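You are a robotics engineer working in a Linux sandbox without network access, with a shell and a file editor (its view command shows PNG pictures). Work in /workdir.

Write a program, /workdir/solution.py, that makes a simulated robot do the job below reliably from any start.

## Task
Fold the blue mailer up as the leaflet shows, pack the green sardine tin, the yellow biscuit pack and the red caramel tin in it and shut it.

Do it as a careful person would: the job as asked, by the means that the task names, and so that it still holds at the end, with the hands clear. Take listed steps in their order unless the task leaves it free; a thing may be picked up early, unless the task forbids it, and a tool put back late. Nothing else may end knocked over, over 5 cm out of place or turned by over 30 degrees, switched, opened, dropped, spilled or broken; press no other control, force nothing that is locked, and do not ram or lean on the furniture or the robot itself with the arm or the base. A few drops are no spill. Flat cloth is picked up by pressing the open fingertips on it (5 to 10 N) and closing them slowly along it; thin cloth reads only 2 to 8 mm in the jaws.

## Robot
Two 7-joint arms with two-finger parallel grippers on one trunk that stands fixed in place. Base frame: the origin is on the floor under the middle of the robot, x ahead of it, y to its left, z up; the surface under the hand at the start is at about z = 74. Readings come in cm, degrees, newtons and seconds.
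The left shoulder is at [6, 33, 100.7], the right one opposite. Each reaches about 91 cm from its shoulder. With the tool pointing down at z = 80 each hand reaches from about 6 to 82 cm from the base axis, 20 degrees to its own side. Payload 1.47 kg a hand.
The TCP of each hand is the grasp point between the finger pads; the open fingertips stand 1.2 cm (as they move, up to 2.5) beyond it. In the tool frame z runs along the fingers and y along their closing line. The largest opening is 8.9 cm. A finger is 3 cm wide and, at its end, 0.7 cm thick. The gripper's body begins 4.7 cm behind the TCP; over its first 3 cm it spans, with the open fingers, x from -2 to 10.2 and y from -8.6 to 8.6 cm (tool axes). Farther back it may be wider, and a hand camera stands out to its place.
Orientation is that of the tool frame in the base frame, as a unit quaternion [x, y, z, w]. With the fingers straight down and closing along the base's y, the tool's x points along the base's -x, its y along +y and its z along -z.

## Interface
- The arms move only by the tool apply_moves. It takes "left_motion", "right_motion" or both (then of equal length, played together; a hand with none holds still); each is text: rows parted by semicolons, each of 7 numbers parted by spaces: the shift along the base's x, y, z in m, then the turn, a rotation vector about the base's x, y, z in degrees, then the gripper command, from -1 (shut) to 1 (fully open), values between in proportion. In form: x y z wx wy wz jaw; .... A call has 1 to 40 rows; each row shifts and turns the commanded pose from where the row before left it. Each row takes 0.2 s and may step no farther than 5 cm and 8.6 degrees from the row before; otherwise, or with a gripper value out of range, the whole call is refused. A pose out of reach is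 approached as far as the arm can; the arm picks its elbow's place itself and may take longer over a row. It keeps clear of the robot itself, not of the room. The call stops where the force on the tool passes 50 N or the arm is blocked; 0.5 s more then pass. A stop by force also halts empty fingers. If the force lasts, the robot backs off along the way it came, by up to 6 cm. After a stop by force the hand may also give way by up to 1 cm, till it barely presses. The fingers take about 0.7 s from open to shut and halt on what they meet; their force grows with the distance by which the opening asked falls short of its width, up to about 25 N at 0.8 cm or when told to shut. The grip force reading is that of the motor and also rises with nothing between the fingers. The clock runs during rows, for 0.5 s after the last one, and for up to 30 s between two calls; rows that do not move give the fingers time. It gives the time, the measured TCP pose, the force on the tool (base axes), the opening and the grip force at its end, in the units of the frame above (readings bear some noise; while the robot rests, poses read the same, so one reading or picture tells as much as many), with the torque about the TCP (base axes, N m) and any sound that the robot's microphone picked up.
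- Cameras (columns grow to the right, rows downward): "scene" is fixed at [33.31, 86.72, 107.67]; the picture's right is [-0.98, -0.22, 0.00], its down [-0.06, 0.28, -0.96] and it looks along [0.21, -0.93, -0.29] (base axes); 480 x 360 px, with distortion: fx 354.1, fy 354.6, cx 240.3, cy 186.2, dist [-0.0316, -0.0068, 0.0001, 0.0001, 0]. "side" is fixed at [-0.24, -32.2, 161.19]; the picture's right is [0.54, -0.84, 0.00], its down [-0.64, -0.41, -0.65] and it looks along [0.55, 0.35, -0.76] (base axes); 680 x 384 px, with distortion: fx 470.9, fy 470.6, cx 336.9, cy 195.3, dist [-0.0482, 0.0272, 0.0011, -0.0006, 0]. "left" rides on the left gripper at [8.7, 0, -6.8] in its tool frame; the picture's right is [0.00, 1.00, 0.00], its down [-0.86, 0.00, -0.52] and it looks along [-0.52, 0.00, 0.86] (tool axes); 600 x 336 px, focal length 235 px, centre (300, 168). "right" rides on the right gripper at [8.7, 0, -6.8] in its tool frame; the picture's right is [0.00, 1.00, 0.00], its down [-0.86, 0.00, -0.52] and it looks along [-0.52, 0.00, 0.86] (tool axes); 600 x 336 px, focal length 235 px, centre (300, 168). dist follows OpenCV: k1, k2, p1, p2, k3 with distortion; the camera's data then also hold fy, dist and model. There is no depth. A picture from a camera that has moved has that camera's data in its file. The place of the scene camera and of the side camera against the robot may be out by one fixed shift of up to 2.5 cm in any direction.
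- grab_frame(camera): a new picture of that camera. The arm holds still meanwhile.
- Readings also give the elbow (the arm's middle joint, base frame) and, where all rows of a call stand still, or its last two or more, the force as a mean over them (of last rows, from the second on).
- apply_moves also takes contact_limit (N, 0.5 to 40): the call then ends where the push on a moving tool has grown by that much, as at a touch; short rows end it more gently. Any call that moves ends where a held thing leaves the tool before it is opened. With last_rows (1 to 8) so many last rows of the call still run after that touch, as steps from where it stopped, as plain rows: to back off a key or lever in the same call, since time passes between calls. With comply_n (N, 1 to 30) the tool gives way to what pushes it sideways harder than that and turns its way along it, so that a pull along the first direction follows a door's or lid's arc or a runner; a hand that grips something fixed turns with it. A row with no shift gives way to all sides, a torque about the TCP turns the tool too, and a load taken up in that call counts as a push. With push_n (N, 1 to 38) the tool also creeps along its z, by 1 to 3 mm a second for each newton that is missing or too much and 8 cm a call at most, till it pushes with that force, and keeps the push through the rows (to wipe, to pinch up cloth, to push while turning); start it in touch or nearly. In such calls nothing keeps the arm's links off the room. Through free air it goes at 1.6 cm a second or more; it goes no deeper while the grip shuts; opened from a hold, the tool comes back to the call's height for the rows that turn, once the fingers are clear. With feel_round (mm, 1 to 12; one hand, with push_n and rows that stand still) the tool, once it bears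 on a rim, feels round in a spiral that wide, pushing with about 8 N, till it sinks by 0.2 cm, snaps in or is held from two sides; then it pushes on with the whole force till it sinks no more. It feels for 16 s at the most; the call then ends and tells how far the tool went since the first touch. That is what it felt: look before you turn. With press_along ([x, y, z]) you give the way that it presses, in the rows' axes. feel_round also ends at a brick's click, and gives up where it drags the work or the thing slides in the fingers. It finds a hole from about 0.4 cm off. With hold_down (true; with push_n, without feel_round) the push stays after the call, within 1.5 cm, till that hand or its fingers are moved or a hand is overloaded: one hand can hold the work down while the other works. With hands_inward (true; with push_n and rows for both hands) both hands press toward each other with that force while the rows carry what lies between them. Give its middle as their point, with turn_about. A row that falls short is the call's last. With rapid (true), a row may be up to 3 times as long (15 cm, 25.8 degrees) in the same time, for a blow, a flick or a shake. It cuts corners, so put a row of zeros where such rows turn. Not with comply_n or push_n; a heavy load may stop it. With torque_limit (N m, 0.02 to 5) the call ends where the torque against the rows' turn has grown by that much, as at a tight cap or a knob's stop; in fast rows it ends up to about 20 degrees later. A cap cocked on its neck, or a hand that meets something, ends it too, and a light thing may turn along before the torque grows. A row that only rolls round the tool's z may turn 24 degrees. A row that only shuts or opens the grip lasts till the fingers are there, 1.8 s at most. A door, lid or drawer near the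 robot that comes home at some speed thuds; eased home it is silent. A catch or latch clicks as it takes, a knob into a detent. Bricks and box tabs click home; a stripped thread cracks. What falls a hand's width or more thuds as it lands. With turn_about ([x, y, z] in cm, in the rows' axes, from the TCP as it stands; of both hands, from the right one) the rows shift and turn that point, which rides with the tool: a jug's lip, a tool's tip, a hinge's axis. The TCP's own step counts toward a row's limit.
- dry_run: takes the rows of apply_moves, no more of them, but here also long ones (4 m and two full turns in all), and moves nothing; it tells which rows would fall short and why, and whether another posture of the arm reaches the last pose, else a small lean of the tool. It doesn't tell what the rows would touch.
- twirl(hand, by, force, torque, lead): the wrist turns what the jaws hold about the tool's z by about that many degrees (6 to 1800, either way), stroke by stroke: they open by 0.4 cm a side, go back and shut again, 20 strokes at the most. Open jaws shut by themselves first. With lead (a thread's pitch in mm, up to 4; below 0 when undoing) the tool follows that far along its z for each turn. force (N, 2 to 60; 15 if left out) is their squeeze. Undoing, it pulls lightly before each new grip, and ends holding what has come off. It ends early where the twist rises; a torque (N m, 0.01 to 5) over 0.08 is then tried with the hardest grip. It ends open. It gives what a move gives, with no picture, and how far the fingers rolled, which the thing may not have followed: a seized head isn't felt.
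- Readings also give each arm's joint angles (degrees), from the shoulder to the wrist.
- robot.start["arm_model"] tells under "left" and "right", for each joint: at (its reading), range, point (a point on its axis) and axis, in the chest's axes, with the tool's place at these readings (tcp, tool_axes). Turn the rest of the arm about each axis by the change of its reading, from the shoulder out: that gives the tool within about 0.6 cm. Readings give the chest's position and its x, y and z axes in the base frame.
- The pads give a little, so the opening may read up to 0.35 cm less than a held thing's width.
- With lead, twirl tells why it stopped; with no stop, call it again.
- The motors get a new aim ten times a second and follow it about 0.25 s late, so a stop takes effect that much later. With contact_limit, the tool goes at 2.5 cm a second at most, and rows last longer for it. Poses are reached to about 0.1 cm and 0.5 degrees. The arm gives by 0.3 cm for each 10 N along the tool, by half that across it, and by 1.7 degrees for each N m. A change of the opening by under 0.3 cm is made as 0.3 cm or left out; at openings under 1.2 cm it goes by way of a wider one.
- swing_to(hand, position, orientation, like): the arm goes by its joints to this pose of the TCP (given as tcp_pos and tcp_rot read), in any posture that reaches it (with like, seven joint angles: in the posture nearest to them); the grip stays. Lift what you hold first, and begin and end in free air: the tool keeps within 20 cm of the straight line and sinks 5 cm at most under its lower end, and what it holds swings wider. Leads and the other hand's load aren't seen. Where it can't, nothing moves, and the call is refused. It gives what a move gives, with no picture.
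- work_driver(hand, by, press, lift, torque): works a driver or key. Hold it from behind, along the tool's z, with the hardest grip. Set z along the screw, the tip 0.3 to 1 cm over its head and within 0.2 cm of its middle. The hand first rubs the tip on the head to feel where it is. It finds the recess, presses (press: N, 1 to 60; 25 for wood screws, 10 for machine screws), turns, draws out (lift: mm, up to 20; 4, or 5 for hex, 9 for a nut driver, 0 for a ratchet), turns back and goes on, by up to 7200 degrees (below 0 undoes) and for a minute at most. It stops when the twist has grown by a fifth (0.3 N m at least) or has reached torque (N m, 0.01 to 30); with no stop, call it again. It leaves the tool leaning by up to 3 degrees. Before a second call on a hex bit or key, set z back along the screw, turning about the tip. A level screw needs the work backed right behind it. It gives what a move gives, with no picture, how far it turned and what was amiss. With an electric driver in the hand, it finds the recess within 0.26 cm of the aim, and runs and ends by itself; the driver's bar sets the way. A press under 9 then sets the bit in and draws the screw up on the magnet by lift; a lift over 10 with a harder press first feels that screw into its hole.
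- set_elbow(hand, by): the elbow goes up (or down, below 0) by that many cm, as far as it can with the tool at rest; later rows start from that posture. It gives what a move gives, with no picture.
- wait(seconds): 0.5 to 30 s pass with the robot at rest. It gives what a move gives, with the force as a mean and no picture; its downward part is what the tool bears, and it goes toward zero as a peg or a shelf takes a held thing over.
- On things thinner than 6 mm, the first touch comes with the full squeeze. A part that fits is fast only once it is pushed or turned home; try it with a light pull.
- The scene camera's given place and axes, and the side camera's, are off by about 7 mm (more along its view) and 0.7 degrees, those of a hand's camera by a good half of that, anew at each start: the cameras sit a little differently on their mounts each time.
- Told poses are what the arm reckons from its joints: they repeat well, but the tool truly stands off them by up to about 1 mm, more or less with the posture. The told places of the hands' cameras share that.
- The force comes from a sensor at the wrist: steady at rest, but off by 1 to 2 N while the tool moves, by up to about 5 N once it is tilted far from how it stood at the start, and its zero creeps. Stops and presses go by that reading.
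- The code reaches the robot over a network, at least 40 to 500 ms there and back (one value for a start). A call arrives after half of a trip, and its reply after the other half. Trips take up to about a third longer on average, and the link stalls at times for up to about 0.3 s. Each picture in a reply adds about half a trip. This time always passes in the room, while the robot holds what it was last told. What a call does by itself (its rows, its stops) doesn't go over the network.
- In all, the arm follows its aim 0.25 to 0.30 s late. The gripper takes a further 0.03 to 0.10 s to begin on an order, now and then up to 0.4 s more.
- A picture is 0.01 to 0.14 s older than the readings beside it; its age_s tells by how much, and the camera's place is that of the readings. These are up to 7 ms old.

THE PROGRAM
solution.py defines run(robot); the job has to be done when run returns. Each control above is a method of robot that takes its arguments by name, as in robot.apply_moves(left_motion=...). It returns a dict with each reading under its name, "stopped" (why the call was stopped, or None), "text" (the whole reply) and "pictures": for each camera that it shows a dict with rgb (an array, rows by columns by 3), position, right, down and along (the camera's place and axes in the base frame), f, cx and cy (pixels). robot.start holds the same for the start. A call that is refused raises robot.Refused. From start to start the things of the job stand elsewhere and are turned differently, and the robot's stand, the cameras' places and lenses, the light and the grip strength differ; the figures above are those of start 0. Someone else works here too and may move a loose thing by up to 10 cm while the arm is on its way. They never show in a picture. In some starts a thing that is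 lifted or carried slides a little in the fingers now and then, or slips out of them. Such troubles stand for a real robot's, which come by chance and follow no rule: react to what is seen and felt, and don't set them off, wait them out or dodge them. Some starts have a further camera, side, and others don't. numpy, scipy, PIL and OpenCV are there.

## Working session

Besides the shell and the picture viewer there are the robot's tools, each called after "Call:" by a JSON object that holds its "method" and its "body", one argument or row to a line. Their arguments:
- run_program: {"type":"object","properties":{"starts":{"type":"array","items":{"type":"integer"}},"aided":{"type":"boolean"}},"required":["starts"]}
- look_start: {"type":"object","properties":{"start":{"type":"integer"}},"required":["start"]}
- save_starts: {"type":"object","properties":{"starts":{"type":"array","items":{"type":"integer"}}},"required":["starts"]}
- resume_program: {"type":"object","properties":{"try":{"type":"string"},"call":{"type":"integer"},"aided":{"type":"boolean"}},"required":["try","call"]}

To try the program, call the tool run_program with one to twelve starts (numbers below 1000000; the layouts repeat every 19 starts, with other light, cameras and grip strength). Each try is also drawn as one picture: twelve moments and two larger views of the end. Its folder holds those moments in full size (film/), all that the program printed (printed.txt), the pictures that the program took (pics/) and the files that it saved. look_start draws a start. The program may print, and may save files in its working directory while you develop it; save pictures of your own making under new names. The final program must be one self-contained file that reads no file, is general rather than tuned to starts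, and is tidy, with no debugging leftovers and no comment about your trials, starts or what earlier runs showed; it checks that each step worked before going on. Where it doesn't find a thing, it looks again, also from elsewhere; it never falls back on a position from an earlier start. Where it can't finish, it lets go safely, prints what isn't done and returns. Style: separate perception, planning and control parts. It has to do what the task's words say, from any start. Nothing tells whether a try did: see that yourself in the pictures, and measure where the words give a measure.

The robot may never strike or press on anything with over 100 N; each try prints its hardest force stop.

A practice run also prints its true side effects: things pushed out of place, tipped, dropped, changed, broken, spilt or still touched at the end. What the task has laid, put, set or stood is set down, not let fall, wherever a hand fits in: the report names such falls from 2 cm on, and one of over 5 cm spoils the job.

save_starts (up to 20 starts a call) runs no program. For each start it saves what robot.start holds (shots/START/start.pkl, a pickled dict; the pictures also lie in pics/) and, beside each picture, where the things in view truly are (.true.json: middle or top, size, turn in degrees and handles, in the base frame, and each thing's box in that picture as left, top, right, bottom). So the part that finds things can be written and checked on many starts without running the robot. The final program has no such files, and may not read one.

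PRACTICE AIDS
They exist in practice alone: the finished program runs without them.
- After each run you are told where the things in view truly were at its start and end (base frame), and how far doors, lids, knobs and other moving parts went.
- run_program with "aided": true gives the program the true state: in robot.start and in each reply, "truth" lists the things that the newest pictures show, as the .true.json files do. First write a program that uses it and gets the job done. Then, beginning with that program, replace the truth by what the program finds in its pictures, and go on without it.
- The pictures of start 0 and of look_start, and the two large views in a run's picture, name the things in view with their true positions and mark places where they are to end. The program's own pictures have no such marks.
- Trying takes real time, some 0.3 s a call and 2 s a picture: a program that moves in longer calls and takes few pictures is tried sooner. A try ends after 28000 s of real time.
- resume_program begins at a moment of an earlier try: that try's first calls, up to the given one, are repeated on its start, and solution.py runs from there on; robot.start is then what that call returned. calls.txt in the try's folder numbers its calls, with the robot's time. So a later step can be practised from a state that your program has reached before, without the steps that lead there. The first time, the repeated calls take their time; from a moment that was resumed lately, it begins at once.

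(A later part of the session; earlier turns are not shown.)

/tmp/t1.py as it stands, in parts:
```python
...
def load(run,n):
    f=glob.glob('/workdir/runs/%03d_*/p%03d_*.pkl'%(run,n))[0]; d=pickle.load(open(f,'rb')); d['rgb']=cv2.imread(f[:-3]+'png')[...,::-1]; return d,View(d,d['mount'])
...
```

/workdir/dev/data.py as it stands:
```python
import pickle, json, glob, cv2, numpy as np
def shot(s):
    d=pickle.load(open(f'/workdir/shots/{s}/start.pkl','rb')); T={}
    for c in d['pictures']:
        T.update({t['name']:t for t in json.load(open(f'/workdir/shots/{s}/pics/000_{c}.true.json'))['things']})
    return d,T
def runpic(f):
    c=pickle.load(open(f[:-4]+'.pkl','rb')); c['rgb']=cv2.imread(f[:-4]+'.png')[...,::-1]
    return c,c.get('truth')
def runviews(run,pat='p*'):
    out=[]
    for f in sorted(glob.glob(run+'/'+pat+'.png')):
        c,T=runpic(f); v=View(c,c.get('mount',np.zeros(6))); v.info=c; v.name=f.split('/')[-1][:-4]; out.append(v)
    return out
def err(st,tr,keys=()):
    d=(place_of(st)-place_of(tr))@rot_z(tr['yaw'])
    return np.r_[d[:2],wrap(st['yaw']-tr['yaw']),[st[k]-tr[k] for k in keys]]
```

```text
truly, at the end (base frame, cm): blue mailer middle [47.2, 19.3, 74.1], turned -95.0 degrees; green sardine tin middle [47.1, 14.0, 75.3], turned -5.0 degrees; blue mailer inside top [47.6, 19.3, 74.3], turned -95.0 degrees; yellow biscuit pack middle [47.9, 25.4, 75.3], turned -5.0 degrees; red caramel tin middle [47.3, 19.9, 75.3], turned -106.0 degrees; goods board middle [45.6, -27.8, 74.5], turned -140.0 degrees; blue mailer right wall top middle [46.2, 8.8, 81.7], turned to 87.4 degrees (shut 90.0, open 0.0); blue mailer left wall top middle [48.2, 29.8, 81.7], turned to 84.2 degrees (shut 90.0, open 0.0); blue mailer left front ear middle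 [44.5, 30.1, 77.8], turned to 89.6 degrees (shut 90.0, open 0.0); blue mailer right outer wall middle [46.2, 8.5, 77.9], turned to 89.6 degrees (shut 90.0, open 0.0); blue mailer right front ear middle [42.5, 9.2, 77.8], turned to 89.6 degrees (shut 90.0, open 0.0); blue mailer right inner wall middle [46.2, 9.2, 78.0], turned to 92.1 degrees (shut 90.0, open 0.0); blue mailer right lid wing middle [46.3, 9.7, 78.7], turned to 91.5 degrees (shut 90.0, open 0.0); blue mailer left outer wall middle [48.2, 30.1, 77.9], turned to 89.7 degrees (shut 90.0, open 0.0); blue mailer right back ear middle [49.7, 8.5, 77.7], turned to 89.6 degrees (shut 90.0, open 0.0); blue mailer left inner wall middle [48.1, 29.4, 78.0], turned to 95.2 degrees (shut 90.0, open 0.0)
truly, parts that move: blue mailer back wall turns from 90 (shut) to 0 (open) degrees: -0 at the start, -0 to 91 on the way, 91 at the end; blue mailer right outer wall turns from 90 (shut) to 0 (open) degrees: 0 at the start, 0 to 90.4 on the way, 89.6 at the end; blue mailer front wall turns from 90 (shut) to 0 (open) degrees: 0 at the start, 0 to 136.9 on the way, 89.3 at the end; blue mailer right back ear turns from 90 (shut) to 0 (open) degrees: 0 at the start, -5.1 to 148.7 on the way, 89.6 at the end; blue mailer right wall top turns from 90 (shut) to 0 (open) degrees: 0 at the start, -1.1 to 89.5 on the way, 87.4 at the end; blue mailer right front ear turns from 90 (shut) to 0 (open) degrees: -0 at the start, -4.3 to 150 on the way, 89.6 at the end; blue mailer left outer wall turns from 90 (shut) to 0 (open) degrees: 0 at the start, 0 to 90.4 on the way, 89.7 at the end; blue mailer left back ear turns from 90 (shut) to 0 (open) degrees: 0 at the start, -5.1 to 150.3 on the way, 89.6 at the end
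Setback: the yellow biscuit pack cannot be found.
The mailer is folded, packed and shut.

start 31: the program ran to its end; ended at 1159 s after 466 calls; force stops 0; side effects: none; picture: runs/072_start31/film.png
truly, at the start (base frame, cm): blue mailer middle [49.9, 24.8, 74.1], turned -59.0 degrees; green sardine tin middle [48.9, -27.6, 76.0], turned -6.0 degrees; blue mailer inside top [50.3, 25.0, 74.3], turned -59.0 degrees; yellow biscuit pack middle [50.0, -18.2, 76.0], turned -6.0 degrees; red caramel tin middle [51.0, -8.9, 76.0], turned -6.0 degrees; goods board middle [50.1, -17.7, 74.5], turned -6.0 degrees; blue mailer front wall middle [41.0, 19.5, 74.1], turned to 0.0 degrees (shut 90.0, open 0.0); blue mailer right front ear middle [48.1, 8.0, 74.1], turned to -0.0 degrees (shut 90.0, open 0.0); blue mailer left front ear middle [34.1, 31.1, 74.1], turned to -0.0 degrees (shut 90.0, open 0.0); blue mailer right outer wall middle [57.5, 12.3, 74.1], turned to 0.0 degrees (shut 90.0, open 0.0); blue mailer left outer wall middle [42.4, 37.3, 74.1], turned to 0.0 degrees (shut 90.0, open 0.0); blue mailer back wall middle [58.8, 30.2, 74.1], turned to -0.0 degrees (shut 90.0, open 0.0); blue mailer right wall top middle [59.6, 8.8, 74.1], turned to 0.0 degrees (shut 90.0, open 0.0); blue mailer left wall top middle [40.3, 40.8, 74.1], turned to 0.0 degrees (shut 90.0, open 0.0); blue mailer right back ear middle [65.7, 18.6, 74.1], turned to 0.0 degrees (shut 90.0, open 0.0); blue mailer right inner wall middle [61.6, 5.4, 74.1], turned to 0.0 degrees (shut 90.0, open 0.0)
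truly, at the end (base frame, cm): blue mailer middle [47.5, 19.2, 74.1], turned -96.0 degrees; green sardine tin middle [47.4, 13.7, 75.3], turned -5.0 degrees; blue mailer inside top [47.9, 19.2, 74.3], turned -96.0 degrees; yellow biscuit pack middle [48.4, 25.4, 75.3], turned -6.0 degrees; red caramel tin middle [47.2, 19.3, 75.3], turned -13.0 degrees; goods board middle [50.1, -17.7, 74.5], turned -6.0 degrees; blue mailer right wall top middle [46.4, 8.8, 81.7], turned to 84.5 degrees (shut 90.0, open 0.0); blue mailer left wall top middle [48.6, 29.7, 81.7], turned to 79.4 degrees (shut 90.0, open 0.0); blue mailer left front ear middle [44.9, 30.1, 77.8], turned to 89.6 degrees (shut 90.0, open 0.0); blue mailer right outer wall middle [46.4, 8.4, 77.9], turned to 89.7 degrees (shut 90.0, open 0.0); blue mailer right front ear middle [42.8, 9.1, 77.8], turned to 89.6 degrees (shut 90.0, open 0.0); blue mailer left outer wall middle [48.6, 30.0, 77.9], turned to 89.7 degrees (shut 90.0, open 0.0); blue mailer right inner wall middle [46.5, 9.1, 78.0], turned to 94.9 degrees (shut 90.0, open 0.0); blue mailer right lid wing middle [46.5, 9.7, 78.7], turned to 92.7 degrees (shut 90.0, open 0.0); blue mailer left inner wall middle [48.5, 29.3, 78.1], turned to 100.0 degrees (shut 90.0, open 0.0); blue mailer left lid wing middle [48.5, 28.8, 78.7], turned to 92.1 degrees (shut 90.0, open 0.0)
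truly, parts that move: blue mailer front wall turns from 90 (shut) to 0 (open) degrees: 0 at the start, 0 to 137.9 on the way, 89.3 at the end; blue mailer right front ear turns from 90 (shut) to 0 (open) degrees: -0 at the start, -5.9 to 147.2 on the way, 89.6 at the end; blue mailer left front ear turns from 90 (shut) to 0 (open) degrees: -0 at the start, -5.9 to 151 on the way, 89.6 at the end; blue mailer right outer wall turns from 90 (shut) to 0 (open) degrees: 0 at the start, 0 to 90.4 on the way, 89.7 at the end; blue mailer left outer wall turns from 90 (shut) to 0 (open) degrees: 0 at the start, 0 to 90.4 on the way, 89.7 at the end; blue mailer back wall turns from 90 (shut) to 0 (open) degrees: -0 at the start, -0 to 91 on the way, 91 at the end; blue mailer right wall top turns from 90 (shut) to 0 (open) degrees: 0 at the start, -1 to 87.4 on the way, 84.5 at the end; blue mailer left wall top turns from 90 (shut) to 0 (open) degrees: 0 at the start, 0 to 80.3 on the way, 79.4 at the end
The mailer is folded, packed and shut.

start 32: the program ran to its end; ended at 916 s after 428 calls; force stops 0; side effects: none; picture: runs/072_start32/film.png
truly, at the start (base frame, cm): blue mailer middle [39.9, 15.7, 74.1], turned -86.0 degrees; green sardine tin middle [55.2, -25.9, 76.0], turned 120.0 degrees; blue mailer inside top [40.3, 15.7, 74.3], turned -86.0 degrees; yellow biscuit pack middle [47.0, -30.7, 76.0], turned 120.0 degrees; red caramel tin middle [38.9, -35.3, 76.0], turned 120.0 degrees; blue mailer right back ear middle [51.1, 2.9, 74.1], turned to 0.0 degrees (shut 90.0, open 0.0); blue mailer right outer wall middle [40.9, 1.1, 74.1], turned to 0.0 degrees (shut 90.0, open 0.0); blue mailer right wall top middle [41.2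, -3.0, 74.1], turned to 0.0 degrees (shut 90.0, open 0.0); blue mailer back wall middle [50.3, 16.4, 74.1], turned to -0.0 degrees (shut 90.0, open 0.0); blue mailer right inner wall middle [41.5, -7.0, 74.1], turned to 0.0 degrees (shut 90.0, open 0.0); blue mailer right lid wing middle [61.4, 4.6, 74.1], turned to 0.0 degrees (shut 90.0, open 0.0); blue mailer right front ear middle [30.6, 1.5, 74.1], turned to -0.0 degrees (shut 90.0, open 0.0); goods board middle [46.5, -30.9, 74.5], turned 120.0 degrees; blue mailer lid middle [60.5, 17.1, 74.1], turned to -0.0 degrees (shut 90.0, open 0.0); blue mailer front wall middle [29.5, 14.9, 74.1], turned to 0.0 degrees (shut 90.0, open 0.0); blue mailer left back ear middle [49.2, 29.8, 74.1], turned to 0.0 degrees (shut 90.0, open 0.0)
truly, at the end (base frame, cm): blue mailer middle [47.1, 19.0, 74.1], turned -96.0 degrees; green sardine tin middle [46.9, 13.7, 75.3], turned 174.0 degrees; blue mailer inside top [47.5, 19.0, 74.3], turned -96.0 degrees; yellow biscuit pack middle [47.8, 25.1, 75.3], turned 174.0 degrees; red caramel tin middle [47.6, 19.2, 75.3], turned 154.0 degrees; goods board middle [46.5, -30.9, 74.5], turned 120.0 degrees; blue mailer right wall top middle [46.0, 8.6, 81.7], turned to 86.3 degrees (shut 90.0, open 0.0); blue mailer left wall top middle [48.2, 29.5, 81.7], turned to 79.0 degrees (shut 90.0, open 0.0); blue mailer right outer wall middle [46.0, 8.2, 77.9], turned to 89.7 degrees (shut 90.0, open 0.0); blue mailer left front ear middle [44.5, 29.9, 77.8], turned to 89.6 degrees (shut 90.0, open 0.0); blue mailer right front ear middle [42.3, 8.9, 77.8], turned to 89.6 degrees (shut 90.0, open 0.0); blue mailer right lid wing middle [46.1, 9.5, 78.8], turned to 92.0 degrees (shut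 90.0, open 0.0); blue mailer right inner wall middle [46.0, 8.9, 78.0], turned to 93.2 degrees (shut 90.0, open 0.0); blue mailer left outer wall middle [48.2, 29.8, 77.9], turned to 89.7 degrees (shut 90.0, open 0.0); blue mailer right back ear middle [49.6, 8.2, 77.7], turned to 89.6 degrees (shut 90.0, open 0.0); blue mailer left inner wall middle [48.1, 29.1, 78.1], turned to 100.3 degrees (shut 90.0, open 0.0)
truly, parts that move: blue mailer right back ear turns from 90 (shut) to 0 (open) degrees: 0 at the start, -5.1 to 147.5 on the way, 89.6 at the end; blue mailer right outer wall turns from 90 (shut) to 0 (open) degrees: 0 at the start, 0 to 90.4 on the way, 89.7 at the end; blue mailer right wall top turns from 90 (shut) to 0 (open) degrees: 0 at the start, -1.2 to 88 on the way, 86.3 at the end; blue mailer back wall turns from 90 (shut) to 0 (open) degrees: -0 at the start, -0 to 91 on the way, 91 at the end; blue mailer right inner wall turns from 90 (shut) to 0 (open) degrees: 0 at the start, 0 to 137.4 on the way, 93.2 at the end; blue mailer right lid wing turns from 90 (shut) to 0 (open) degrees: 0 at the start, -15.8 to 164.2 on the way, 92 at the end; blue mailer right front ear turns from 90 (shut) to 0 (open) degrees: -0 at the start, -3.6 to 150.7 on the way, 89.6 at the end; blue mailer lid turns from 90 (shut) to 0 (open) degrees: -0 at the start, -8.9 to 89.3 on the way, 89.3 at the end
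The mailer is folded, packed and shut.

start 33: the program ran to its end; ended at 1001 s after 461 calls; force stops 0; side effects: none; picture: runs/072_start33/film.png
truly, at the start (base frame, cm): blue mailer middle [42.0, 27.1, 74.1], turned -110.0 degrees; green sardine tin middle [36.1, -16.1, 76.0], turned -101.0 degrees; blue mailer inside top [42.3, 26.9, 74.3], turned -110.0 degrees; yellow biscuit pack middle [45.4, -17.9, 76.0], turned -101.0 degrees; red caramel tin middle [54.6, -19.7, 76.0], turned -101.0 degrees; goods board middle [45.9, -18.0, 74.5], turned -101.0 degrees; blue mailer back wall middle [51.7, 23.5, 74.1], turned to -0.0 degrees (shut 90.0, open 0.0); blue mailer left outer wall middle [47.0, 40.8, 74.1], turned to 0.0 degrees (shut 90.0, open 0.0); blue mailer front wall middle [32.2, 30.7, 74.1], turned to 0.0 degrees (shut 90.0, open 0.0); blue mailer left back ear middle [56.3, 36.2, 74.1], turned to 0.0 degrees (shut 90.0, open 0.0); blue mailer left wall top middle [48.4, 44.6, 74.1], turned to 0.0 degrees (shut 90.0, open 0.0); blue mailer left front ear middle [37.0, 43.3, 74.1], turned to -0.0 degrees (shut 90.0, open 0.0); blue mailer right outer wall middle [36.9, 13.4, 74.1], turned to 0.0 degrees (shut 90.0, open 0.0); blue mailer right lid wing middle [57.0, 8.1, 74.1], turned to 0.0 degrees (shut 90.0, open 0.0); blue mailer right back ear middle [46.9, 10.8, 74.1], turned to 0.0 degrees (shut 90.0, open 0.0); blue mailer lid middle [61.3, 19.9, 74.1], turned to 0.0 degrees (shut 90.0, open 0.0)
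truly, at the end (base frame, cm): blue mailer middle [46.9, 19.2, 74.1], turned -95.0 degrees; green sardine tin middle [46.7, 13.6, 75.3], turned -8.0 degrees; blue mailer inside top [47.3, 19.2, 74.3], turned -95.0 degrees; yellow biscuit pack middle [47.5, 25.2, 75.3], turned -5.0 degrees; red caramel tin middle [46.9, 19.4, 75.3], turned -106.0 degrees; goods board middle [45.9, -18.0, 74.5], turned -101.0 degrees; blue mailer right wall top middle [46.0, 8.7, 81.7], turned to 78.3 degrees (shut 90.0, open 0.0); blue mailer left wall top middle [47.9, 29.7, 81.6], turned to 90.4 degrees (shut 90.0, open 0.0); blue mailer left front ear middle [44.2, 30.0, 77.8], turned to 89.6 degrees (shut 90.0, open 0.0); blue mailer right outer wall middle [46.0, 8.4, 77.9], turned to 89.7 degrees (shut 90.0, open 0.0); blue mailer right front ear middle [42.4, 9.1, 77.8], turned to 89.6 degrees (shut 90.0, open 0.0); blue mailer left outer wall middle [47.9, 30.0, 77.9], turned to 89.6 degrees (shut 90.0, open 0.0); blue mailer right inner wall middle [46.0, 9.1, 78.1], turned to 101.0 degrees (shut 90.0, open 0.0); blue mailer right lid wing middle [46.2, 9.7, 78.7], turned to 92.3 degrees (shut 90.0, open 0.0); blue mailer left inner wall middle [47.8, 29.3, 77.9], turned to 89.1 degrees (shut 90.0, open 0.0); blue mailer left lid wing middle [47.9, 28.8, 78.7], turned to 92.1 degrees (shut 90.0, open 0.0)
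truly, parts that move: blue mailer back wall turns from 90 (shut) to 0 (open) degrees: -0 at the start, -0 to 91 on the way, 90.4 at the end; blue mailer left outer wall turns from 90 (shut) to 0 (open) degrees: 0 at the start, 0 to 90.4 on the way, 89.6 at the end; blue mailer front wall turns from 90 (shut) to 0 (open) degrees: 0 at the start, 0 to 135.8 on the way, 89.8 at the end; blue mailer left back ear turns from 90 (shut) to 0 (open) degrees: 0 at the start, -5.1 to 150.6 on the way, 89.6 at the end; blue mailer left wall top turns from 90 (shut) to 0 (open) degrees: 0 at the start, -1.2 to 90.7 on the way, 90.4 at the end; blue mailer left front ear turns from 90 (shut) to 0 (open) degrees: -0 at the start, -2.6 to 151.6 on the way, 89.6 at the end; blue mailer right outer wall turns from 90 (shut) to 0 (open) degrees: 0 at the start, 0 to 90.4 on the way, 89.7 at the end; blue mailer right lid wing turns from 90 (shut) to 0 (open) degrees: 0 at the start, -16.6 to 163.8 on the way, 92.3 at the end
The mailer is folded, packed and shut.

start 34: the program ran to its end; ended at 967 s after 461 calls; force stops 0; side effects: none; picture: runs/072_start34/film.png
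truly, at the start (base frame, cm): blue mailer middle [42.5, 24.5, 74.1], turned -64.0 degrees; green sardine tin middle [31.8, -13.4, 76.0], turned -103.0 degrees; blue mailer inside top [42.9, 24.7, 74.3], turned -64.0 degrees; yellow biscuit pack middle [41.1, -15.6, 76.0], turned -103.0 degrees; red caramel tin middle [50.2, -17.7, 76.0], turned -103.0 degrees; blue mailer front wall middle [33.2, 20.0, 74.1], turned to 0.0 degrees (shut 90.0, open 0.0); blue mailer right outer wall middle [48.9, 11.4, 74.1], turned to 0.0 degrees (shut 90.0, open 0.0); blue mailer right front ear middle [39.2, 7.9, 74.1], turned to -0.0 degrees (shut 90.0, open 0.0); blue mailer back wall middle [51.9, 29.1, 74.1], turned to -0.0 degrees (shut 90.0, open 0.0); blue mailer right wall top middle [50.7, 7.7, 74.1], turned to 0.0 degrees (shut 90.0, open 0.0); blue mailer right back ear middle [57.6, 16.9, 74.1], turned to 0.0 degrees (shut 90.0, open 0.0); blue mailer right inner wall middle [52.4, 4.1, 74.1], turned to 0.0 degrees (shut 90.0, open 0.0); goods board middle [41.6, -15.7, 74.5], turned -103.0 degrees; blue mailer left outer wall middle [36.1, 37.7, 74.1], turned to 0.0 degrees (shut 90.0, open 0.0); blue mailer left front ear middle [27.4, 32.2, 74.1], turned to -0.0 degrees (shut 90.0, open 0.0); blue mailer left back ear middle [45.8, 41.2, 74.1], turned to 0.0 degrees (shut 90.0, open 0.0)
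truly, at the end (base frame, cm): blue mailer middle [47.3, 18.9, 74.1], turned -96.0 degrees; green sardine tin middle [47.4, 13.5, 75.3], turned -6.0 degrees; blue mailer inside top [47.7, 18.8, 74.3], turned -96.0 degrees; yellow biscuit pack middle [48.3, 24.9, 75.3], turned -6.0 degrees; red caramel tin middle [47.9, 19.0, 75.3], turned -108.0 degrees; goods board middle [41.6, -15.7, 74.5], turned -103.0 degrees; blue mailer right wall top middle [46.2, 8.4, 81.7], turned to 77.0 degrees (shut 90.0, open 0.0); blue mailer left wall top middle [48.3, 29.3, 81.7], turned to 79.1 degrees (shut 90.0, open 0.0); blue mailer left front ear middle [44.7, 29.7, 77.8], turned to 89.6 degrees (shut 90.0, open 0.0); blue mailer right outer wall middle [46.2, 8.1, 77.9], turned to 89.8 degrees (shut 90.0, open 0.0); blue mailer right front ear middle [42.5, 8.8, 77.8], turned to 89.6 degrees (shut 90.0, open 0.0); blue mailer left outer wall middle [48.4, 29.7, 77.9], turned to 89.7 degrees (shut 90.0, open 0.0); blue mailer right inner wall middle [46.2, 8.8, 78.1], turned to 102.3 degrees (shut 90.0, open 0.0); blue mailer right lid wing middle [46.3, 9.3, 78.7], turned to 91.6 degrees (shut 90.0, open 0.0); blue mailer left inner wall middle [48.3, 29.0, 78.1], turned to 100.3 degrees (shut 90.0, open 0.0); blue mailer left lid wing middle [48.3, 28.4, 78.7], turned to 92.5 degrees (shut 90.0, open 0.0)
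truly, parts that move: blue mailer front wall turns from 90 (shut) to 0 (open) degrees: 0 at the start, 0 to 136.5 on the way, 89.2 at the end; blue mailer right outer wall turns from 90 (shut) to 0 (open) degrees: 0 at the start, 0 to 90.4 on the way, 89.8 at the end; blue mailer right front ear turns from 90 (shut) to 0 (open) degrees: -0 at the start, -3.6 to 147.2 on the way, 89.6 at the end; blue mailer back wall turns from 90 (shut) to 0 (open) degrees: -0 at the start, -0 to 91 on the way, 91 at the end; blue mailer right wall top turns from 90 (shut) to 0 (open) degrees: 0 at the start, -1.3 to 80.2 on the way, 77 at the end; blue mailer right back ear turns from 90 (shut) to 0 (open) degrees: 0 at the start, -4.9 to 148.5 on the way, 89.6 at the end; blue mailer right inner wall turns from 90 (shut) to 0 (open) degrees: 0 at the start, 0 to 137 on the way, 102.3 at the end; blue mailer left outer wall turns from 90 (shut) to 0 (open) degrees: 0 at the start, 0 to 90.4 on the way, 89.7 at the end
The mailer is folded, packed and shut.
```

```bash
cd /workdir; ./S 072 8
```

```text
072_start16: survey:0 ffront:19 fback:85 pright:127 pleft:168 lright:212 lleft:247 plfor:272 ksardine:283 kbiscuit:315 kcaramel:352 flid:389 shutlid:434 end:457  t=1037 real=2068
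072_start20: survey:0 ffront:19 fback:63 pright:105 pleft:146 lright:190 lleft:225 plfor:249 ksardine:260 ksardine:304 kbiscuit:338 kbiscuit:434 kbiscuit:532 end:624  t=1472 real=2306
#287 set_down:1834 r:(24.2,-4.7,5.2) f(0,0,-1) w5.61 |  !! right hand REACH: row 2 (row 2: the arm would meet the robot's body; short by 1.7 cm and 0.0 degrees)
TROUBLE the right arm cannot reach
#420 pack:1915 r:(29.8,3.9,11.7) f(0,0,0) w7.03 |  
TROUBLE could not pack the yellow biscuit pack
#518 pack:1915 r:(29.8,3.8,11.7) f(-0,0,0) w7.03 |  
TROUBLE could not pack the yellow biscuit pack
#616 pack:1915 r:(29.7,3.7,11.7) f(0,0,0) w7.03 |  
TROUBLE could not pack the yellow biscuit pack
072_start24: survey:0 ffront:19 fback:82 pright:124 pleft:165 lright:209 lleft:245 plfor:269 ksardine:280 kbiscuit:312 kcaramel:344 flid:381 shutlid:427 end:450  t=1051 real=2177
072_start25: survey:0 ffront:19 fback:73 pright:115 pleft:156 lright:200 lleft:232 plfor:257 ksardine:268 kbiscuit:300 kcaramel:332 flid:375 shutlid:423 end:446  t=1026 real=2161
072_start28: survey:0 ffront:19 fback:63 pright:105 pleft:146 lright:190 lleft:220 plfor:244 ksardine:255 kbiscuit:287 kcaramel:319 flid:362 shutlid:408 end:452  t=959 real=1936
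072_start30: survey:0 surveyagain:34 ffront:57 fback:101 pright:143 pleft:184 lright:228 lleft:274 plfor:298 ksardine:309 kbiscuit:341 kcaramel:373 flid:410 shutlid:456 end:479  t=1103 real=2165
   good#27 bis err(.34,.03,.00) -1
TROUBLE the yellow biscuit pack cannot be found
072_start31: survey:0 ffront:19 fback:62 pright:104 pleft:145 lright:189 lleft:223 plfor:247 ksardine:258 kbiscuit:290 kcaramel:322 flid:395 shutlid:443 end:466  t=1159 real=2279
072_start32: survey:0 ffront:19 fback:62 pright:104 pleft:145 lright:189 lleft:224 plfor:247 ksardine:258 kbiscuit:290 kcaramel:322 flid:359 shutlid:405 end:428  t=916 real=1942
072_start33: survey:0 ffront:19 fback:72 pright:116 pleft:157 lright:201 lleft:232 plfor:259 ksardine:270 kbiscuit:302 kcaramel:334 flid:371 shutlid:417 end:461  t=1001 real=1986
072_start34: survey:0 ffront:23 fback:66 pright:110 pleft:151 lright:195 lleft:225 plfor:248 ksardine:259 kbiscuit:291 kcaramel:337 flid:392 shutlid:438 end:461  t=967 real=1969
```

```bash
cd /workdir; ./V 072_start20 249 366 170
```

```text
#249 lock_l l:(26.0,-10.1,22.0) f(0,0,0) w3.99 r:f(2,1,10)
==== place_for_packing at #249 t=647 real=1489
 station (44.2,30.4,-98.5) -> (45.0,19.0,-95.0) 0.0s
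#250 make_w l:(30.3,-10.8,24.8) f(0,0,-1) q[-40,-9,-2,119,0,70,48] r:f(0,1,8)
#251 hold r:(21.5,.8,4.1) f(-3,-1,10) w0.97 | box(45.1,19.5,74.3) y-95 t1 
#252 hold r:(10.3,-2.3,4.1) f(-3,1,8) w0.97
#253 look l:(22.0,-8.0,24.8) f(0,0,0) q[-16,-27,1,135,1,72,145] r:f(-1,0,10) | box(45.1,19.2,74.2) y-95 t0 
 fit#254 0.76 n145 err(.08,.14) -0.6 rt 80/88 ri 101/92 (0.1s)
#255 place_ l:(41.0,-11.4,24.8) f(0,0,0) q[-40,-10,-2,120,0,70,49] r:f(-1,1,9)
#256 place_ r:(10.9,-2.4,3.4) f(0,0,0) w4.03
#257 place_ r:(10.9,-2.4,12.5) f(0,0,0) w4.03
#258 place_ r:(26.2,-10.1,21.4) f(0,0,-1) w4.03
#259 look r:(22.0,-8.0,24.8) f(0,0,0) q[44,-10,2,120,0,70,-142]
 fit#260 0.85 n174 err(.02,.41) -0.2 rt 80/87 ri 101/92 (0.1s)
==== pack_sardine_tin at #260 t=668 real=1526
#261 pack r:(21.9,-8.5,24.8) f(0,0,0) w4.03
#262 approa r:(27.6,13.3,10.9) f(0,0,0) q[46,23,-24,105,11,55,99]
#263 approa r:(27.6,13.3,12.0) f(0,0,0) w8.61
 good#264 car err(.04,.90,.00) 0
 good#264 bis err(.12,.40,.00) -2
 good#264 sar err(-.29,.10,-1.00) -1
 good#264 sar MISS
#265 pack r:(27.6,13.3,11.6) f(0,0,0) w7.60
#266 pack r:(27.6,13.2,13.0) f(0,0,0) w7.60
#267 search r:(24.0,-10.0,23.5) f(0,0,0) q[49,-14,-2,128,0,67,-127]
 good#268 sar err(.12,.44,.00) -1
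#269 approa r:(27.7,13.3,11.6) f(0,0,0) q[47,23,-25,105,12,55,99]
#270 approa r:(27.7,13.3,12.0) f(0,0,0) w8.61
 good#271 car err(.04,.86,.00) 0
 good#271 bis err(-.06,.22,.00) -1
 good#271 sar err(-.30,.08,-1.00) -1
 good#271 sar MISS
#272 pack r:(27.7,13.3,11.6) f(0,0,0) w7.60
#273 pack r:(27.6,13.4,13.0) f(0,0,0) w7.60
#274 search r:(24.0,-10.0,23.5) f(0,0,0) q[49,-14,-2,128,0,67,-128]
 good#275 sar err(.19,1.50,-1.00) -1
 good#275 sar err(.08,.40,.00) -1
#276 approa r:(27.7,13.4,11.6) f(0,0,0) q[47,23,-25,105,12,55,99]
#277 approa r:(27.7,13.4,12.0) f(0,0,0) w8.61
 good#278 car err(.04,.87,.00) 0
 good#278 bis err(.17,.41,.00) -2
 good#278 sar err(-.27,.10,-1.00) -0
 good#278 sar err(.03,.09,.00) -0
#279 approa r:(27.6,13.1,4.3) f(0,0,0) w7.60
 good#280 car MISS
 good#280 bis err(.05,.28,.00) -0
 good#280 sar err(.02,.07,.00) -0
#281 approa r:(27.6,13.0,4.3) f(0,0,0) w7.60
#282 pick r:(27.5,13.0,1.0) f(0,0,1) w7.60 | !! r14 TOUCH
#283 pick r:(27.6,13.1,1.8) f(0,0,-1) w5.61 | sar(27.4,13.0,2.5) y14 t0 
#284 pick r:(27.6,13.0,5.1) f(0,0,-1) w5.61 | sar(27.5,12.9,5.7) y14 t0 
#285 pick r:(24.2,-4.9,5.0) f(0,0,-1) w5.61 | sar(24.1,-5.0,5.7) y90 t0 
 fit#286 0.89 n31 err(-.12,.38) -0.5 rt 80/87 ri 101/92 (0.1s)
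#287 set_do r:(24.2,-4.7,5.2) f(0,0,-1) w5.61 | !! right hand REACH: row 2 (row 2: the arm would meet the robot's body; short by 1.7 cm and 0.0 degrees)
TROUBLE the right arm cannot reach
#291 clear_ r:(24.3,-4.7,3.3) f(0,0,0) w5.61 | sar(24.2,-4.7,4.0) y91 t1 !! r12 TOUCH
#292 clear_ l:(41.0,-11.5,24.8) f(0,0,0) w3.99
#293 clear_ l:(41.0,-11.5,24.8) f(0,-1,0) q[-40,-10,-2,120,0,70,49]
#294 clear_ r:(24.1,-4.9,3.9) f(0,0,0) w7.64 | sar(22.9,-4.3,1.7) y99 t13 
#295 clear_ r:(24.1,-4.9,3.9) f(0,0,0) w7.64 | !! right hand REACH: row 1 (row 1: the arm would meet the robot's body; short by 1.4 cm and 0.0 degrees)
#296 clear_ r:(24.1,-4.9,11.9) f(0,0,0) w7.64
#297 clear_ r:(24.1,-4.8,24.0) f(0,0,0) w7.64
#298 clear_ r:(42.5,-3.3,25.6) f(0,0,0) q[19,-28,-1,136,0,72,108]
 fit#300 0.65 n128 err(.02,.22) 0.1 rt 80/87 ri 101/92 rw 6/-0 (0.2s)
#301 look l:(22.0,-8.0,24.8) f(0,-1,0) q[-15,-26,0,134,0,72,145]
 fit#302 0.66 n140 err(.03,.07) -0.4 L 29/-0 lw -8/-1 (0.1s)
#303 look r:(22.0,-8.0,25.6) f(0,0,0) q[48,-10,-1,120,0,70,-142]
 fit#304 0.93 n194 err(.09,.36) 0.0 rt 81/87 ri 101/92 (0.2s)
==== pack_sardine_tin_again at #304 t=762 real=1628
#305 pack r:(21.8,-8.4,25.6) f(0,0,0) w7.64
#306 search r:(24.0,-10.0,23.6) f(0,0,0) q[47,-15,0,128,0,67,-128]
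 good#307 sar err(-.24,.49,-.70) 1
#308 approa r:(22.5,-4.0,10.6) f(0,0,0) q[44,5,-2,130,0,46,-142]
#309 approa r:(22.4,-4.0,11.0) f(0,0,0) w8.63
 good#310 car err(-.04,.23,.00) 0
 good#310 bis err(-.18,.02,.00) -1
 good#310 sar err(-.25,.56,-.70) -0
#311 approa r:(22.4,-4.0,3.3) f(0,0,0) w7.64
 good#312 car err(-.09,.19,.00) 0
 good#312 bis MISS
 good#312 sar err(-.26,.46,-.70) -0
#313 approa r:(22.4,-4.1,3.3) f(0,0,0) w7.64
#314 pick r:(22.4,-4.0,1.0) f(0,0,1) w7.64 | !! r10 TOUCH
#315 pick r:(22.4,-4.1,1.2) f(0,0,0) w5.88
#316 pick r:(22.4,-4.1,5.2) f(0,0,-1) w5.88 | sar(22.5,-4.7,5.8) y98 t12 
#317 pick r:(24.0,-5.1,5.1) f(0,0,-1) w5.88 | sar(23.9,-5.7,5.8) y90 t12 
 fit#318 0.91 n32 err(-.11,.29) -0.2 rt 81/87 ri 101/92 (0.1s)
#319 set_do r:(1.9,-2.6,10.6) f(0,0,-1) w5.88 | sar(1.9,-3.2,11.3) y90 t12 
#320 set_do r:(2.0,-2.6,10.6) f(0,0,-1) w5.88
 fit#321 0.95 n111 err(.11,.29) -0.1 rt 81/87 ri 101/92 (0.1s)
 good#321 sar err(-.06,.44,-.44) 1
#322 set_do r:(2.0,.5,10.6) f(0,0,-1) w5.88 | sar(2.0,-.1,11.3) y90 t12 
#323 set_do r:(1.9,.5,3.9) f(0,0,-1) w5.88 | sar(1.9,-.1,4.6) y90 t12 
#324 set_do r:(2.0,.5,1.2) f(0,0,-1) w5.88 | sar(1.9,-.2,1.9) y90 t12 !! r11 TOUCH
#325 set_do r:(2.0,.5,1.4) f(0,0,0) w6.19 | sar(2.0,-.2,1.3) y90 t0 
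#326 look_i r:(2.0,.5,5.0) f(0,0,0) w6.19
#327 look_i r:(.0,1.0,6.0) f(0,0,0) w0.00
 fit#328 0.98 n84 err(.06,.26) -0.2 rt 81/87 ri 101/92 (0.1s)
 good#328 sar err(-.08,.27,.00) -1
#329 push_a r:(-2.5,.1,3.9) f(0,0,0) w0.00
#330 push_a r:(-2.5,.1,1.1) f(0,0,0) w0.00
#331 push_a r:(2.8,.1,1.0) f(0,0,0) w0.00 | sar(6.9,-.1,1.3) y89 t0 
#332 push_a r:(2.3,.1,1.0) f(0,0,0) w0.00
#333 look_i r:(2.3,.1,5.0) f(0,0,0) w0.00
#334 look_i r:(.1,1.0,6.0) f(0,0,0) w0.00
 fit#335 0.99 n88 err(.03,.25) -0.2 rt 82/87 ri 101/92 (0.1s)
 good#335 sar err(.08,.27,.00) 0
#336 pack r:(.0,1.0,12.9) f(0,0,0) w0.00
#337 pack r:(26.0,-10.0,22.0) f(0,0,0) w0.00
#338 pack r:(26.0,-10.0,22.0) f(0,0,0) w0.00
==== pack_biscuit_pack at #338 t=816 real=1695
#339 pack r:(26.0,-10.0,22.0) f(0,0,0) w0.00
#340 approa r:(29.6,3.9,11.2) f(0,0,0) q[-12,7,41,127,-6,48,115]
#341 approa r:(29.6,3.9,12.0) f(0,0,0) w7.96
 good#342 car err(-.06,.21,.00) 0
 good#342 bis MISS
#343 pack r:(29.6,3.9,11.7) f(0,0,0) w6.95
#344 pack r:(29.6,3.9,12.9) f(0,0,0) w6.95
#345 search r:(24.1,-10.0,23.3) f(0,0,0) q[46,-15,1,128,0,67,-128]
 good#346 bis err(-.10,.14,.00) -1
#347 approa r:(29.7,4.0,11.7) f(0,0,0) q[-10,7,40,127,-6,48,114]
#348 approa r:(29.7,4.0,12.0) f(0,0,0) w8.08
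 good#349 car err(-.04,.21,.00) 0
 good#349 bis MISS
#350 pack r:(29.7,4.0,11.7) f(0,0,0) w6.95
#351 pack r:(29.7,4.0,13.0) f(0,0,0) w6.95
#352 search r:(23.9,-10.0,23.4) f(0,0,0) q[46,-15,1,128,0,67,-128]
 good#353 bis err(-.14,.08,.00) -1
#354 approa r:(29.6,4.0,11.7) f(0,0,0) q[-11,7,40,127,-6,48,115]
#355 approa r:(29.6,4.0,12.1) f(0,0,0) w8.08
 good#356 car err(-.04,.20,.00) 0
 good#356 bis MISS
#357 pack r:(29.6,4.0,11.7) f(0,0,0) w6.95
#358 pack r:(29.6,3.9,13.0) f(0,0,0) w6.95
#359 search r:(24.0,-10.0,23.4) f(0,0,0) q[44,-15,3,128,1,66,-128]
 good#360 bis err(-.03,.11,.00) -0
#361 approa r:(29.8,4.0,11.7) f(0,0,0) q[-12,7,41,127,-6,48,114]
#362 approa r:(29.8,4.0,12.0) f(0,0,0) w8.08
 good#363 car err(-.02,.21,.00) 0
 good#363 bis MISS
#364 pack r:(29.8,4.0,11.7) f(0,0,0) w6.95
#365 pack r:(29.8,4.0,13.0) f(0,1,0) w6.95
#366 search r:(23.9,-10.0,23.4) f(0,0,0) q[45,-15,2,128,0,66,-128]
```

```bash
cd /workdir; ./V 072_start30 17 57 130 | grep -v 'views_\|^#[0-9]* *$' | head -50
```

```text
#18 search r:(42.7,12.1,27.0) f(0,0,0) q[13,-32,0,137,0,75,-152]
 good#19 car err(-.10,-.61,.00) 0
 good#19 sar err(-.13,.01,.00) -0
 good#19 bis MISS
#20 search r:(47.3,26.3,27.0) f(0,0,0) q[-2,-11,-2,120,0,72,-104]
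 good#21 bis err(.17,.07,.00) -1
#22 search r:(30.8,18.9,27.0) f(0,0,0) q[18,-6,2,115,0,72,20]
 good#23 bis MISS
#24 search r:(27.2,2.8,27.1) f(0,0,0) q[68,-20,-23,126,-8,73,-152]
 good#25 bis MISS
#26 search r:(56.6,27.2,27.0) f(0,0,0) q[11,-15,-25,122,-6,72,-161]
 good#27 bis err(.34,.03,.00) -1
TROUBLE the yellow biscuit pack cannot be found
#31 clear_ l:(37.0,-23.0,26.0) f(0,0,0)
#32 clear_ l:(35.9,-22.4,26.0) f(0,0,0) q[-40,-11,0,122,0,70,50]
#33 clear_ r:(56.7,27.3,27.0) f(0,0,0)
#34 clear_ r:(40.6,12.2,26.0) f(0,0,0) q[14,-28,1,136,1,72,105]
==== survey_again at #34 t=73 real=104
#35 survey r:(40.7,11.9,26.1) f(0,0,0) q[19,-28,-1,136,0,72,108]
#36 calibr l:(-11.8,5.8,25.0) f(0,0,0) q[19,-1,16,112,0,69,-76]
#38 calibr l:(-2.8,.7,14.0) f(0,0,0) q[15,-5,9,136,1,49,-148]
#40 calibr l:(9.3,4.4,21.0) f(0,0,0) q[2,-1,6,119,0,62,78]
#42 calibr l:(35.8,-22.9,26.0) f(0,0,0) q[-40,-10,-1,120,0,70,49]
 cal share 0.87 n847 mount (-.74,-.37,.15,-.24,.44,-.08) (-.03,.01,.00)
#44 calibr r:(10.4,14.1,24.9) f(0,1,0) q[38,22,0,83,0,76,78]
#46 calibr r:(12.1,4.1,14.0) f(-1,0,0) q[47,15,0,111,0,54,147]
#48 calibr r:(4.4,-6.0,21.0) f(0,0,0) q[56,21,3,90,-1,68,-80]
#50 calibr r:(40.5,12.2,26.0) f(-1,0,0) q[14,-29,1,136,0,72,105]
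 cal share 0.89 n915 mount (.32,-.07,-.38,.08,-.15,-.12) (-.01,.12,.00)
#52 search r:(42.7,12.1,27.0) f(-1,0,0) q[13,-32,0,137,0,75,-152]
 good#53 car err(-.13,-.61,.00) 0
 good#53 sar err(-.14,.01,.00) -0
 good#53 bis MISS
#54 search r:(47.3,26.2,27.0) f(0,0,0) q[-2,-11,-2,120,0,71,-104]
 good#55 bis err(.22,.04,.00) -0
#56 search r:(30.9,18.8,27.0) f(-1,0,0) q[13,-6,7,115,1,72,19]
 good#57 bis err(-.58,.41,.00) -0
==== fold_front_wall at #57 t=121 real=172
```

```bash
cd /workdir; python3 - <<'E'
import cv2, numpy as np
fs=['072_start20/p342_right','072_start20/p264_right','072_start30/p019_right','072_start30/p023_right','072_start30/p025_right','072_start30/p021_right']
ims=[cv2.imread('runs/'+f+'.png') for f in fs]
cv2.imwrite('/tmp/m.png', np.vstack([np.hstack(ims[i:i+2]) for i in (0,2,4)]))
E
```

```text
(no output)
```

View /tmp/m.png

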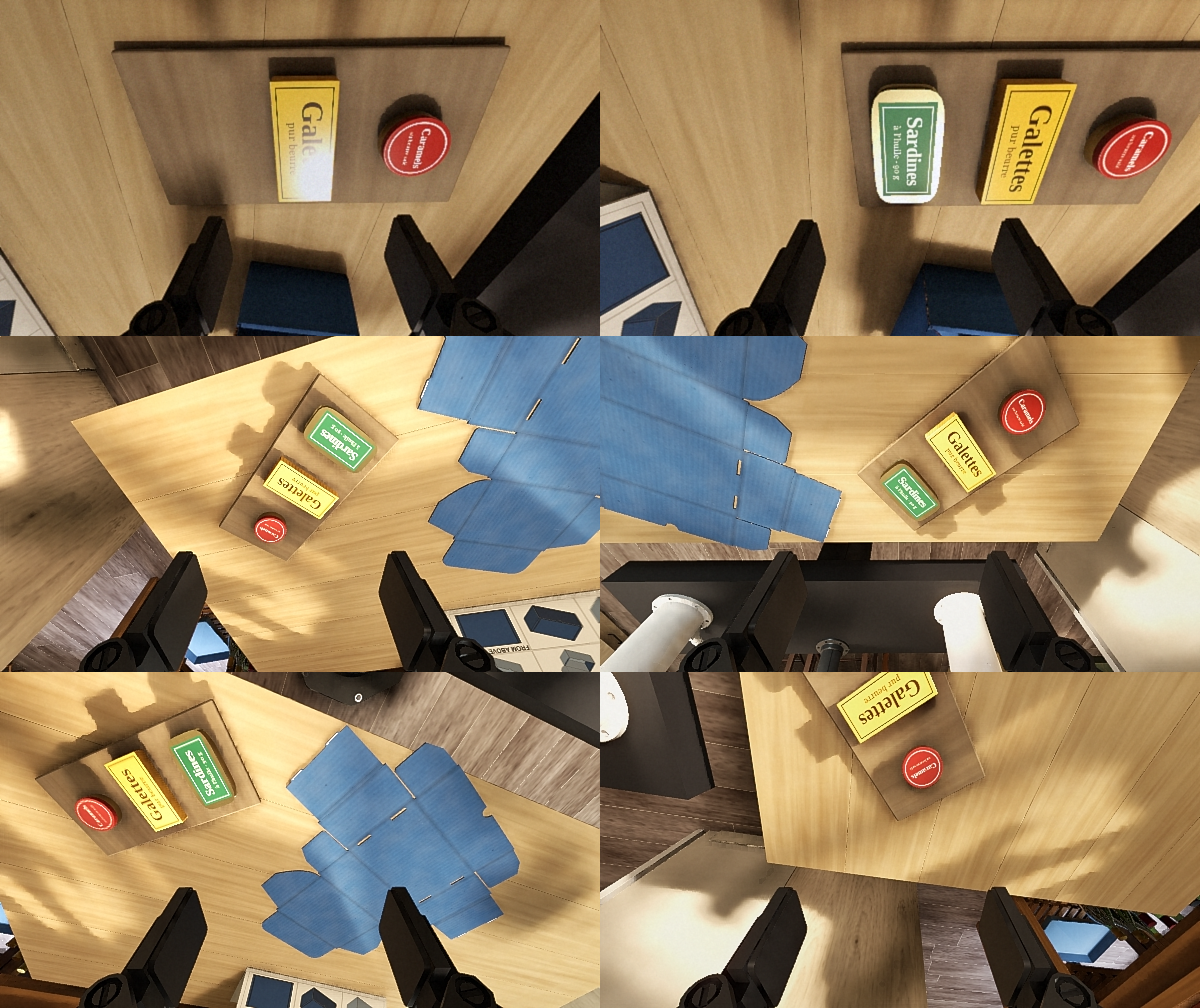

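```bash
cd /workdir; ls runs/072_start20 | grep -v '^[pt][0-9]' | head -30; sed -n 283,296p runs/072_start20/calls.txt | cut -c1-330; cat dev/env.py; python3 - <<'E'
import pickle
d=pickle.load(open('runs/072_start20/p286_right.pkl','rb')); print(d['hands'])
E
```

```text
calls.txt
ck_end.pkl
ck_fold_back_wall.pkl
ck_fold_front_wall.pkl
ck_lock_left_side.pkl
ck_lock_right_side.pkl
ck_pack_biscuit_pack.pkl
ck_pack_biscuit_pack_again.pkl
ck_pack_sardine_tin.pkl
ck_pack_sardine_tin_again.pkl
ck_place_for_packing.pkl
ck_prepare_left_side.pkl
ck_prepare_right_side.pkl
ck_survey.pkl
film
film.png
log.txt
pics
printed.txt
solution.py
283 724.4 s apply_moves
284 726.6 s apply_moves
285 731.0 s apply_moves
286 731.4 s grab_frame
287 733.0 s apply_moves
288 733.3 s grab_frame
289 733.7 s grab_frame
290 734.1 s grab_frame
291 737.5 s apply_moves
292 738.5 s apply_moves
293 739.5 s swing_to
294 742.0 s apply_moves
295 743.0 s apply_moves
296 745.0 s apply_moves
import sys, glob, time
sys.path.insert(0,'/workdir/dev')
for _f in sorted(glob.glob('/workdir/src/*.py'))+['/workdir/dev/truth.py','/workdir/dev/data.py']:
    exec(compile(open(_f).read(),_f,'exec'))
np.set_printoptions(precision=2,suppress=True,linewidth=200)
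{'left': (array([ 38.03,  61.11, 101.24]), array([[-0.00283184,  0.999995  , -0.00140842],
       [ 0.999987  ,  0.00282583, -0.00424525],
       [-0.00424125, -0.00142042, -0.99999   ]]), 3.99), 'right': (array([38.34, -4.59, 81.21]), array([[-0.99594811,  0.08990548,  0.00208794],
       [ 0.08990948,  0.99594811,  0.00190795],
       [-0.00190795,  0.00208794, -0.999996  ]]), 5.61)}
```

```bash
cd /workdir; grep -h "REACH" runs/06[89]_*/log.txt runs/072_*/log.txt | cut -c1-200 | head -20; ./V 072_start28 408 452 140 | grep -v views_
```

```text
#61 fold_front_wall:1540 r:(6.5,-11.9,4.6) f(-0,-0,-1) w4.99 l:f(0,5,29) |  !! right hand REACH: row 3 (row 3: the arm would meet the other arm; short by 1.2 cm and 5.0 degrees)
#105 fold_front_wall:1540 r:(6.5,-12.1,4.7) f(-0,-0,-0) w4.99 l:f(0,4,27) |  !! right hand REACH: row 3 (row 3: the arm would meet the other arm; short by 1.1 cm and 6.0 degrees)
#141 fold_front_wall:1540 r:(6.5,-12.3,4.8) f(-0,0,-1) w4.99 l:f(-0,4,27) |  !! right hand REACH: row 3 (row 3: the arm would meet the other arm; short by 0.8 cm and 4.0 degrees)
#152 fold_front_wall:1540 r:(6.5,-12.5,4.8) f(0,-0,-1) w4.99 l:f(3,5,28) |  !! right hand REACH: row 3 (row 3: the arm would meet the other arm; short by 0.5 cm and 2.0 degrees)
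#287 set_down:1834 r:(24.2,-4.7,5.2) f(0,0,-1) w5.61 |  !! right hand REACH: row 2 (row 2: the arm would meet the robot's body; short by 1.7 cm and 0.0 degrees)
#295 clear_hands:2018 r:(24.1,-4.9,3.9) f(0,0,-0) w7.64 |  !! right hand REACH: row 1 (row 1: the arm would meet the robot's body; short by 1.4 cm and 0.0 degrees)
#408 fold_l r:(26.1,-10.0,22.0) f(0,0,0) w0.00
==== shut_lid at #408 t=857 real=1782
#409 shut_l r:(25.6,-10.0,21.3) f(0,0,0) q[32,-26,2,147,31,45,110]
#410 shut_l r:(11.7,-.4,8.8) f(0,0,1) w7.99
#411 shut_l r:(11.7,-.5,7.6) f(1,0,1) w7.99 | !! r7 TOUCH
#412 shut_l r:(11.7,-.5,7.5) f(0,-2,14) w8.21
#413 shut_l r:(11.7,-.5,7.5) f(0,-1,15) w8.24
#414 look l:(22.0,-8.0,24.8) f(0,0,0) q[-15,-20,1,130,0,71,145] r:f(0,0,14)
 fit#415 0.89 n182 err(.06,.15) -0.4 L -1/-1 (0.2s)
#416 swing_ l:(26.0,-10.0,21.5) f(0,0,0) q[-20,-20,0,135,0,65,63] r:f(0,-1,15)
#417 swing_ l:(-.0,8.1,24.2) f(0,0,0) w5.80 r:f(0,-1,15)
#418 swing_ l:(-.0,-2.9,10.0) f(0,-2,5) w6.19 r:f(0,0,15) | L=62 T=110 
#419 swing_ l:(-.0,-4.4,10.4) f(0,1,2) r:f(0,-1,15) | L=66 T=65 
#420 swing_ l:(-.0,-4.8,8.0) f(1,2,6) r:f(0,-1,15) | L=86 T=58 
#421 swing_ l:(-.0,-5.0,24.1) f(0,0,0) r:f(1,-1,15) | B=91 L=47 
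#422 swing_ l:(-.0,-5.0,24.0) f(0,0,0) r:f(0,-1,15)
#423 swing_ l:(25.9,-10.1,22.0) f(0,0,-1) r:f(0,-1,15)
#424 shut_l r:(14.6,-.8,10.9) f(0,0,0) w7.99 | !! r3 LEFT
#425 shut_l r:(15.8,-.5,13.8) f(0,0,1) w7.99
#426 shut_l r:(15.7,-.5,13.8) f(0,0,0) w7.99
#427 shut_l r:(26.0,-10.0,22.0) f(0,0,0) w7.99
#428 look r:(22.0,-8.0,25.7) f(0,0,0) q[49,-7,-4,117,0,70,-144]
 fit#429 0.82 n113 err(-.14,.39) 0.2 T 90/58 (0.2s)
#430 shut_l r:(26.0,-10.0,22.0) f(0,0,1) q[30,-27,2,149,36,44,105]
#431 shut_l r:(11.7,-.5,8.8) f(0,0,0) w7.99
#432 shut_l r:(11.8,-.5,7.4) f(0,0,1) w7.99 | !! r7 TOUCH
#433 shut_l r:(11.6,-.5,7.4) f(1,-1,15) w8.24
#434 shut_l r:(11.7,-.5,7.4) f(1,-1,15) w8.24
#435 look l:(22.0,-8.0,26.0) f(0,-1,-1) q[-16,-20,2,130,1,70,145] r:f(1,-1,15)
 fit#436 0.86 n108 err(-.03,.06) 0.1 L 50/47 T 90/58 (0.1s)
#437 swing_ l:(26.0,-10.0,22.6) f(0,-1,0) q[-21,-20,0,135,0,65,64] r:f(1,-1,15)
#438 swing_ l:(.0,-3.0,17.2) f(0,0,0) w7.99 r:f(1,-1,14)
#439 swing_ l:(.0,-3.0,9.7) f(1,-2,1) w6.08 r:f(1,-1,14) | L=69 T=103 
#440 swing_ l:(-.0,-4.4,10.4) f(0,0,2) r:f(1,-1,14)
#441 swing_ l:(.0,-5.0,7.6) f(1,-1,2) r:f(1,0,14) | L=91 T=89 
#442 swing_ l:(.0,-5.1,24.0) f(0,0,0) r:f(1,0,14)
#443 swing_ l:(.0,-5.1,24.0) f(0,0,0) r:f(1,-1,14)
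#444 swing_ l:(26.0,-10.1,22.0) f(0,0,0) r:f(1,-1,14)
#445 shut_l r:(15.1,-.8,11.5) f(0,0,0) w7.99 | !! r3 LEFT
#446 shut_l r:(15.7,-.5,13.8) f(0,0,1) w7.99
#447 shut_l r:(15.7,-.5,13.8) f(0,0,0) w7.99
#448 shut_l r:(26.0,-10.0,21.9) f(0,1,0) w7.99
#449 look r:(21.9,-8.0,25.7) f(0,0,0) q[48,-7,-3,117,0,70,-144]
 fit#450 0.85 n175 err(-.06,.38) 0.3 (0.2s)
#451 shut_l l:(41.0,-13.8,26.0) f(0,-1,0) q[-40,-10,-2,120,0,70,48]
#452 shut_l r:(42.8,-5.9,25.6) f(0,0,0) q[18,-27,0,135,0,72,108]
==== end at #452 t=959 real=1936
```

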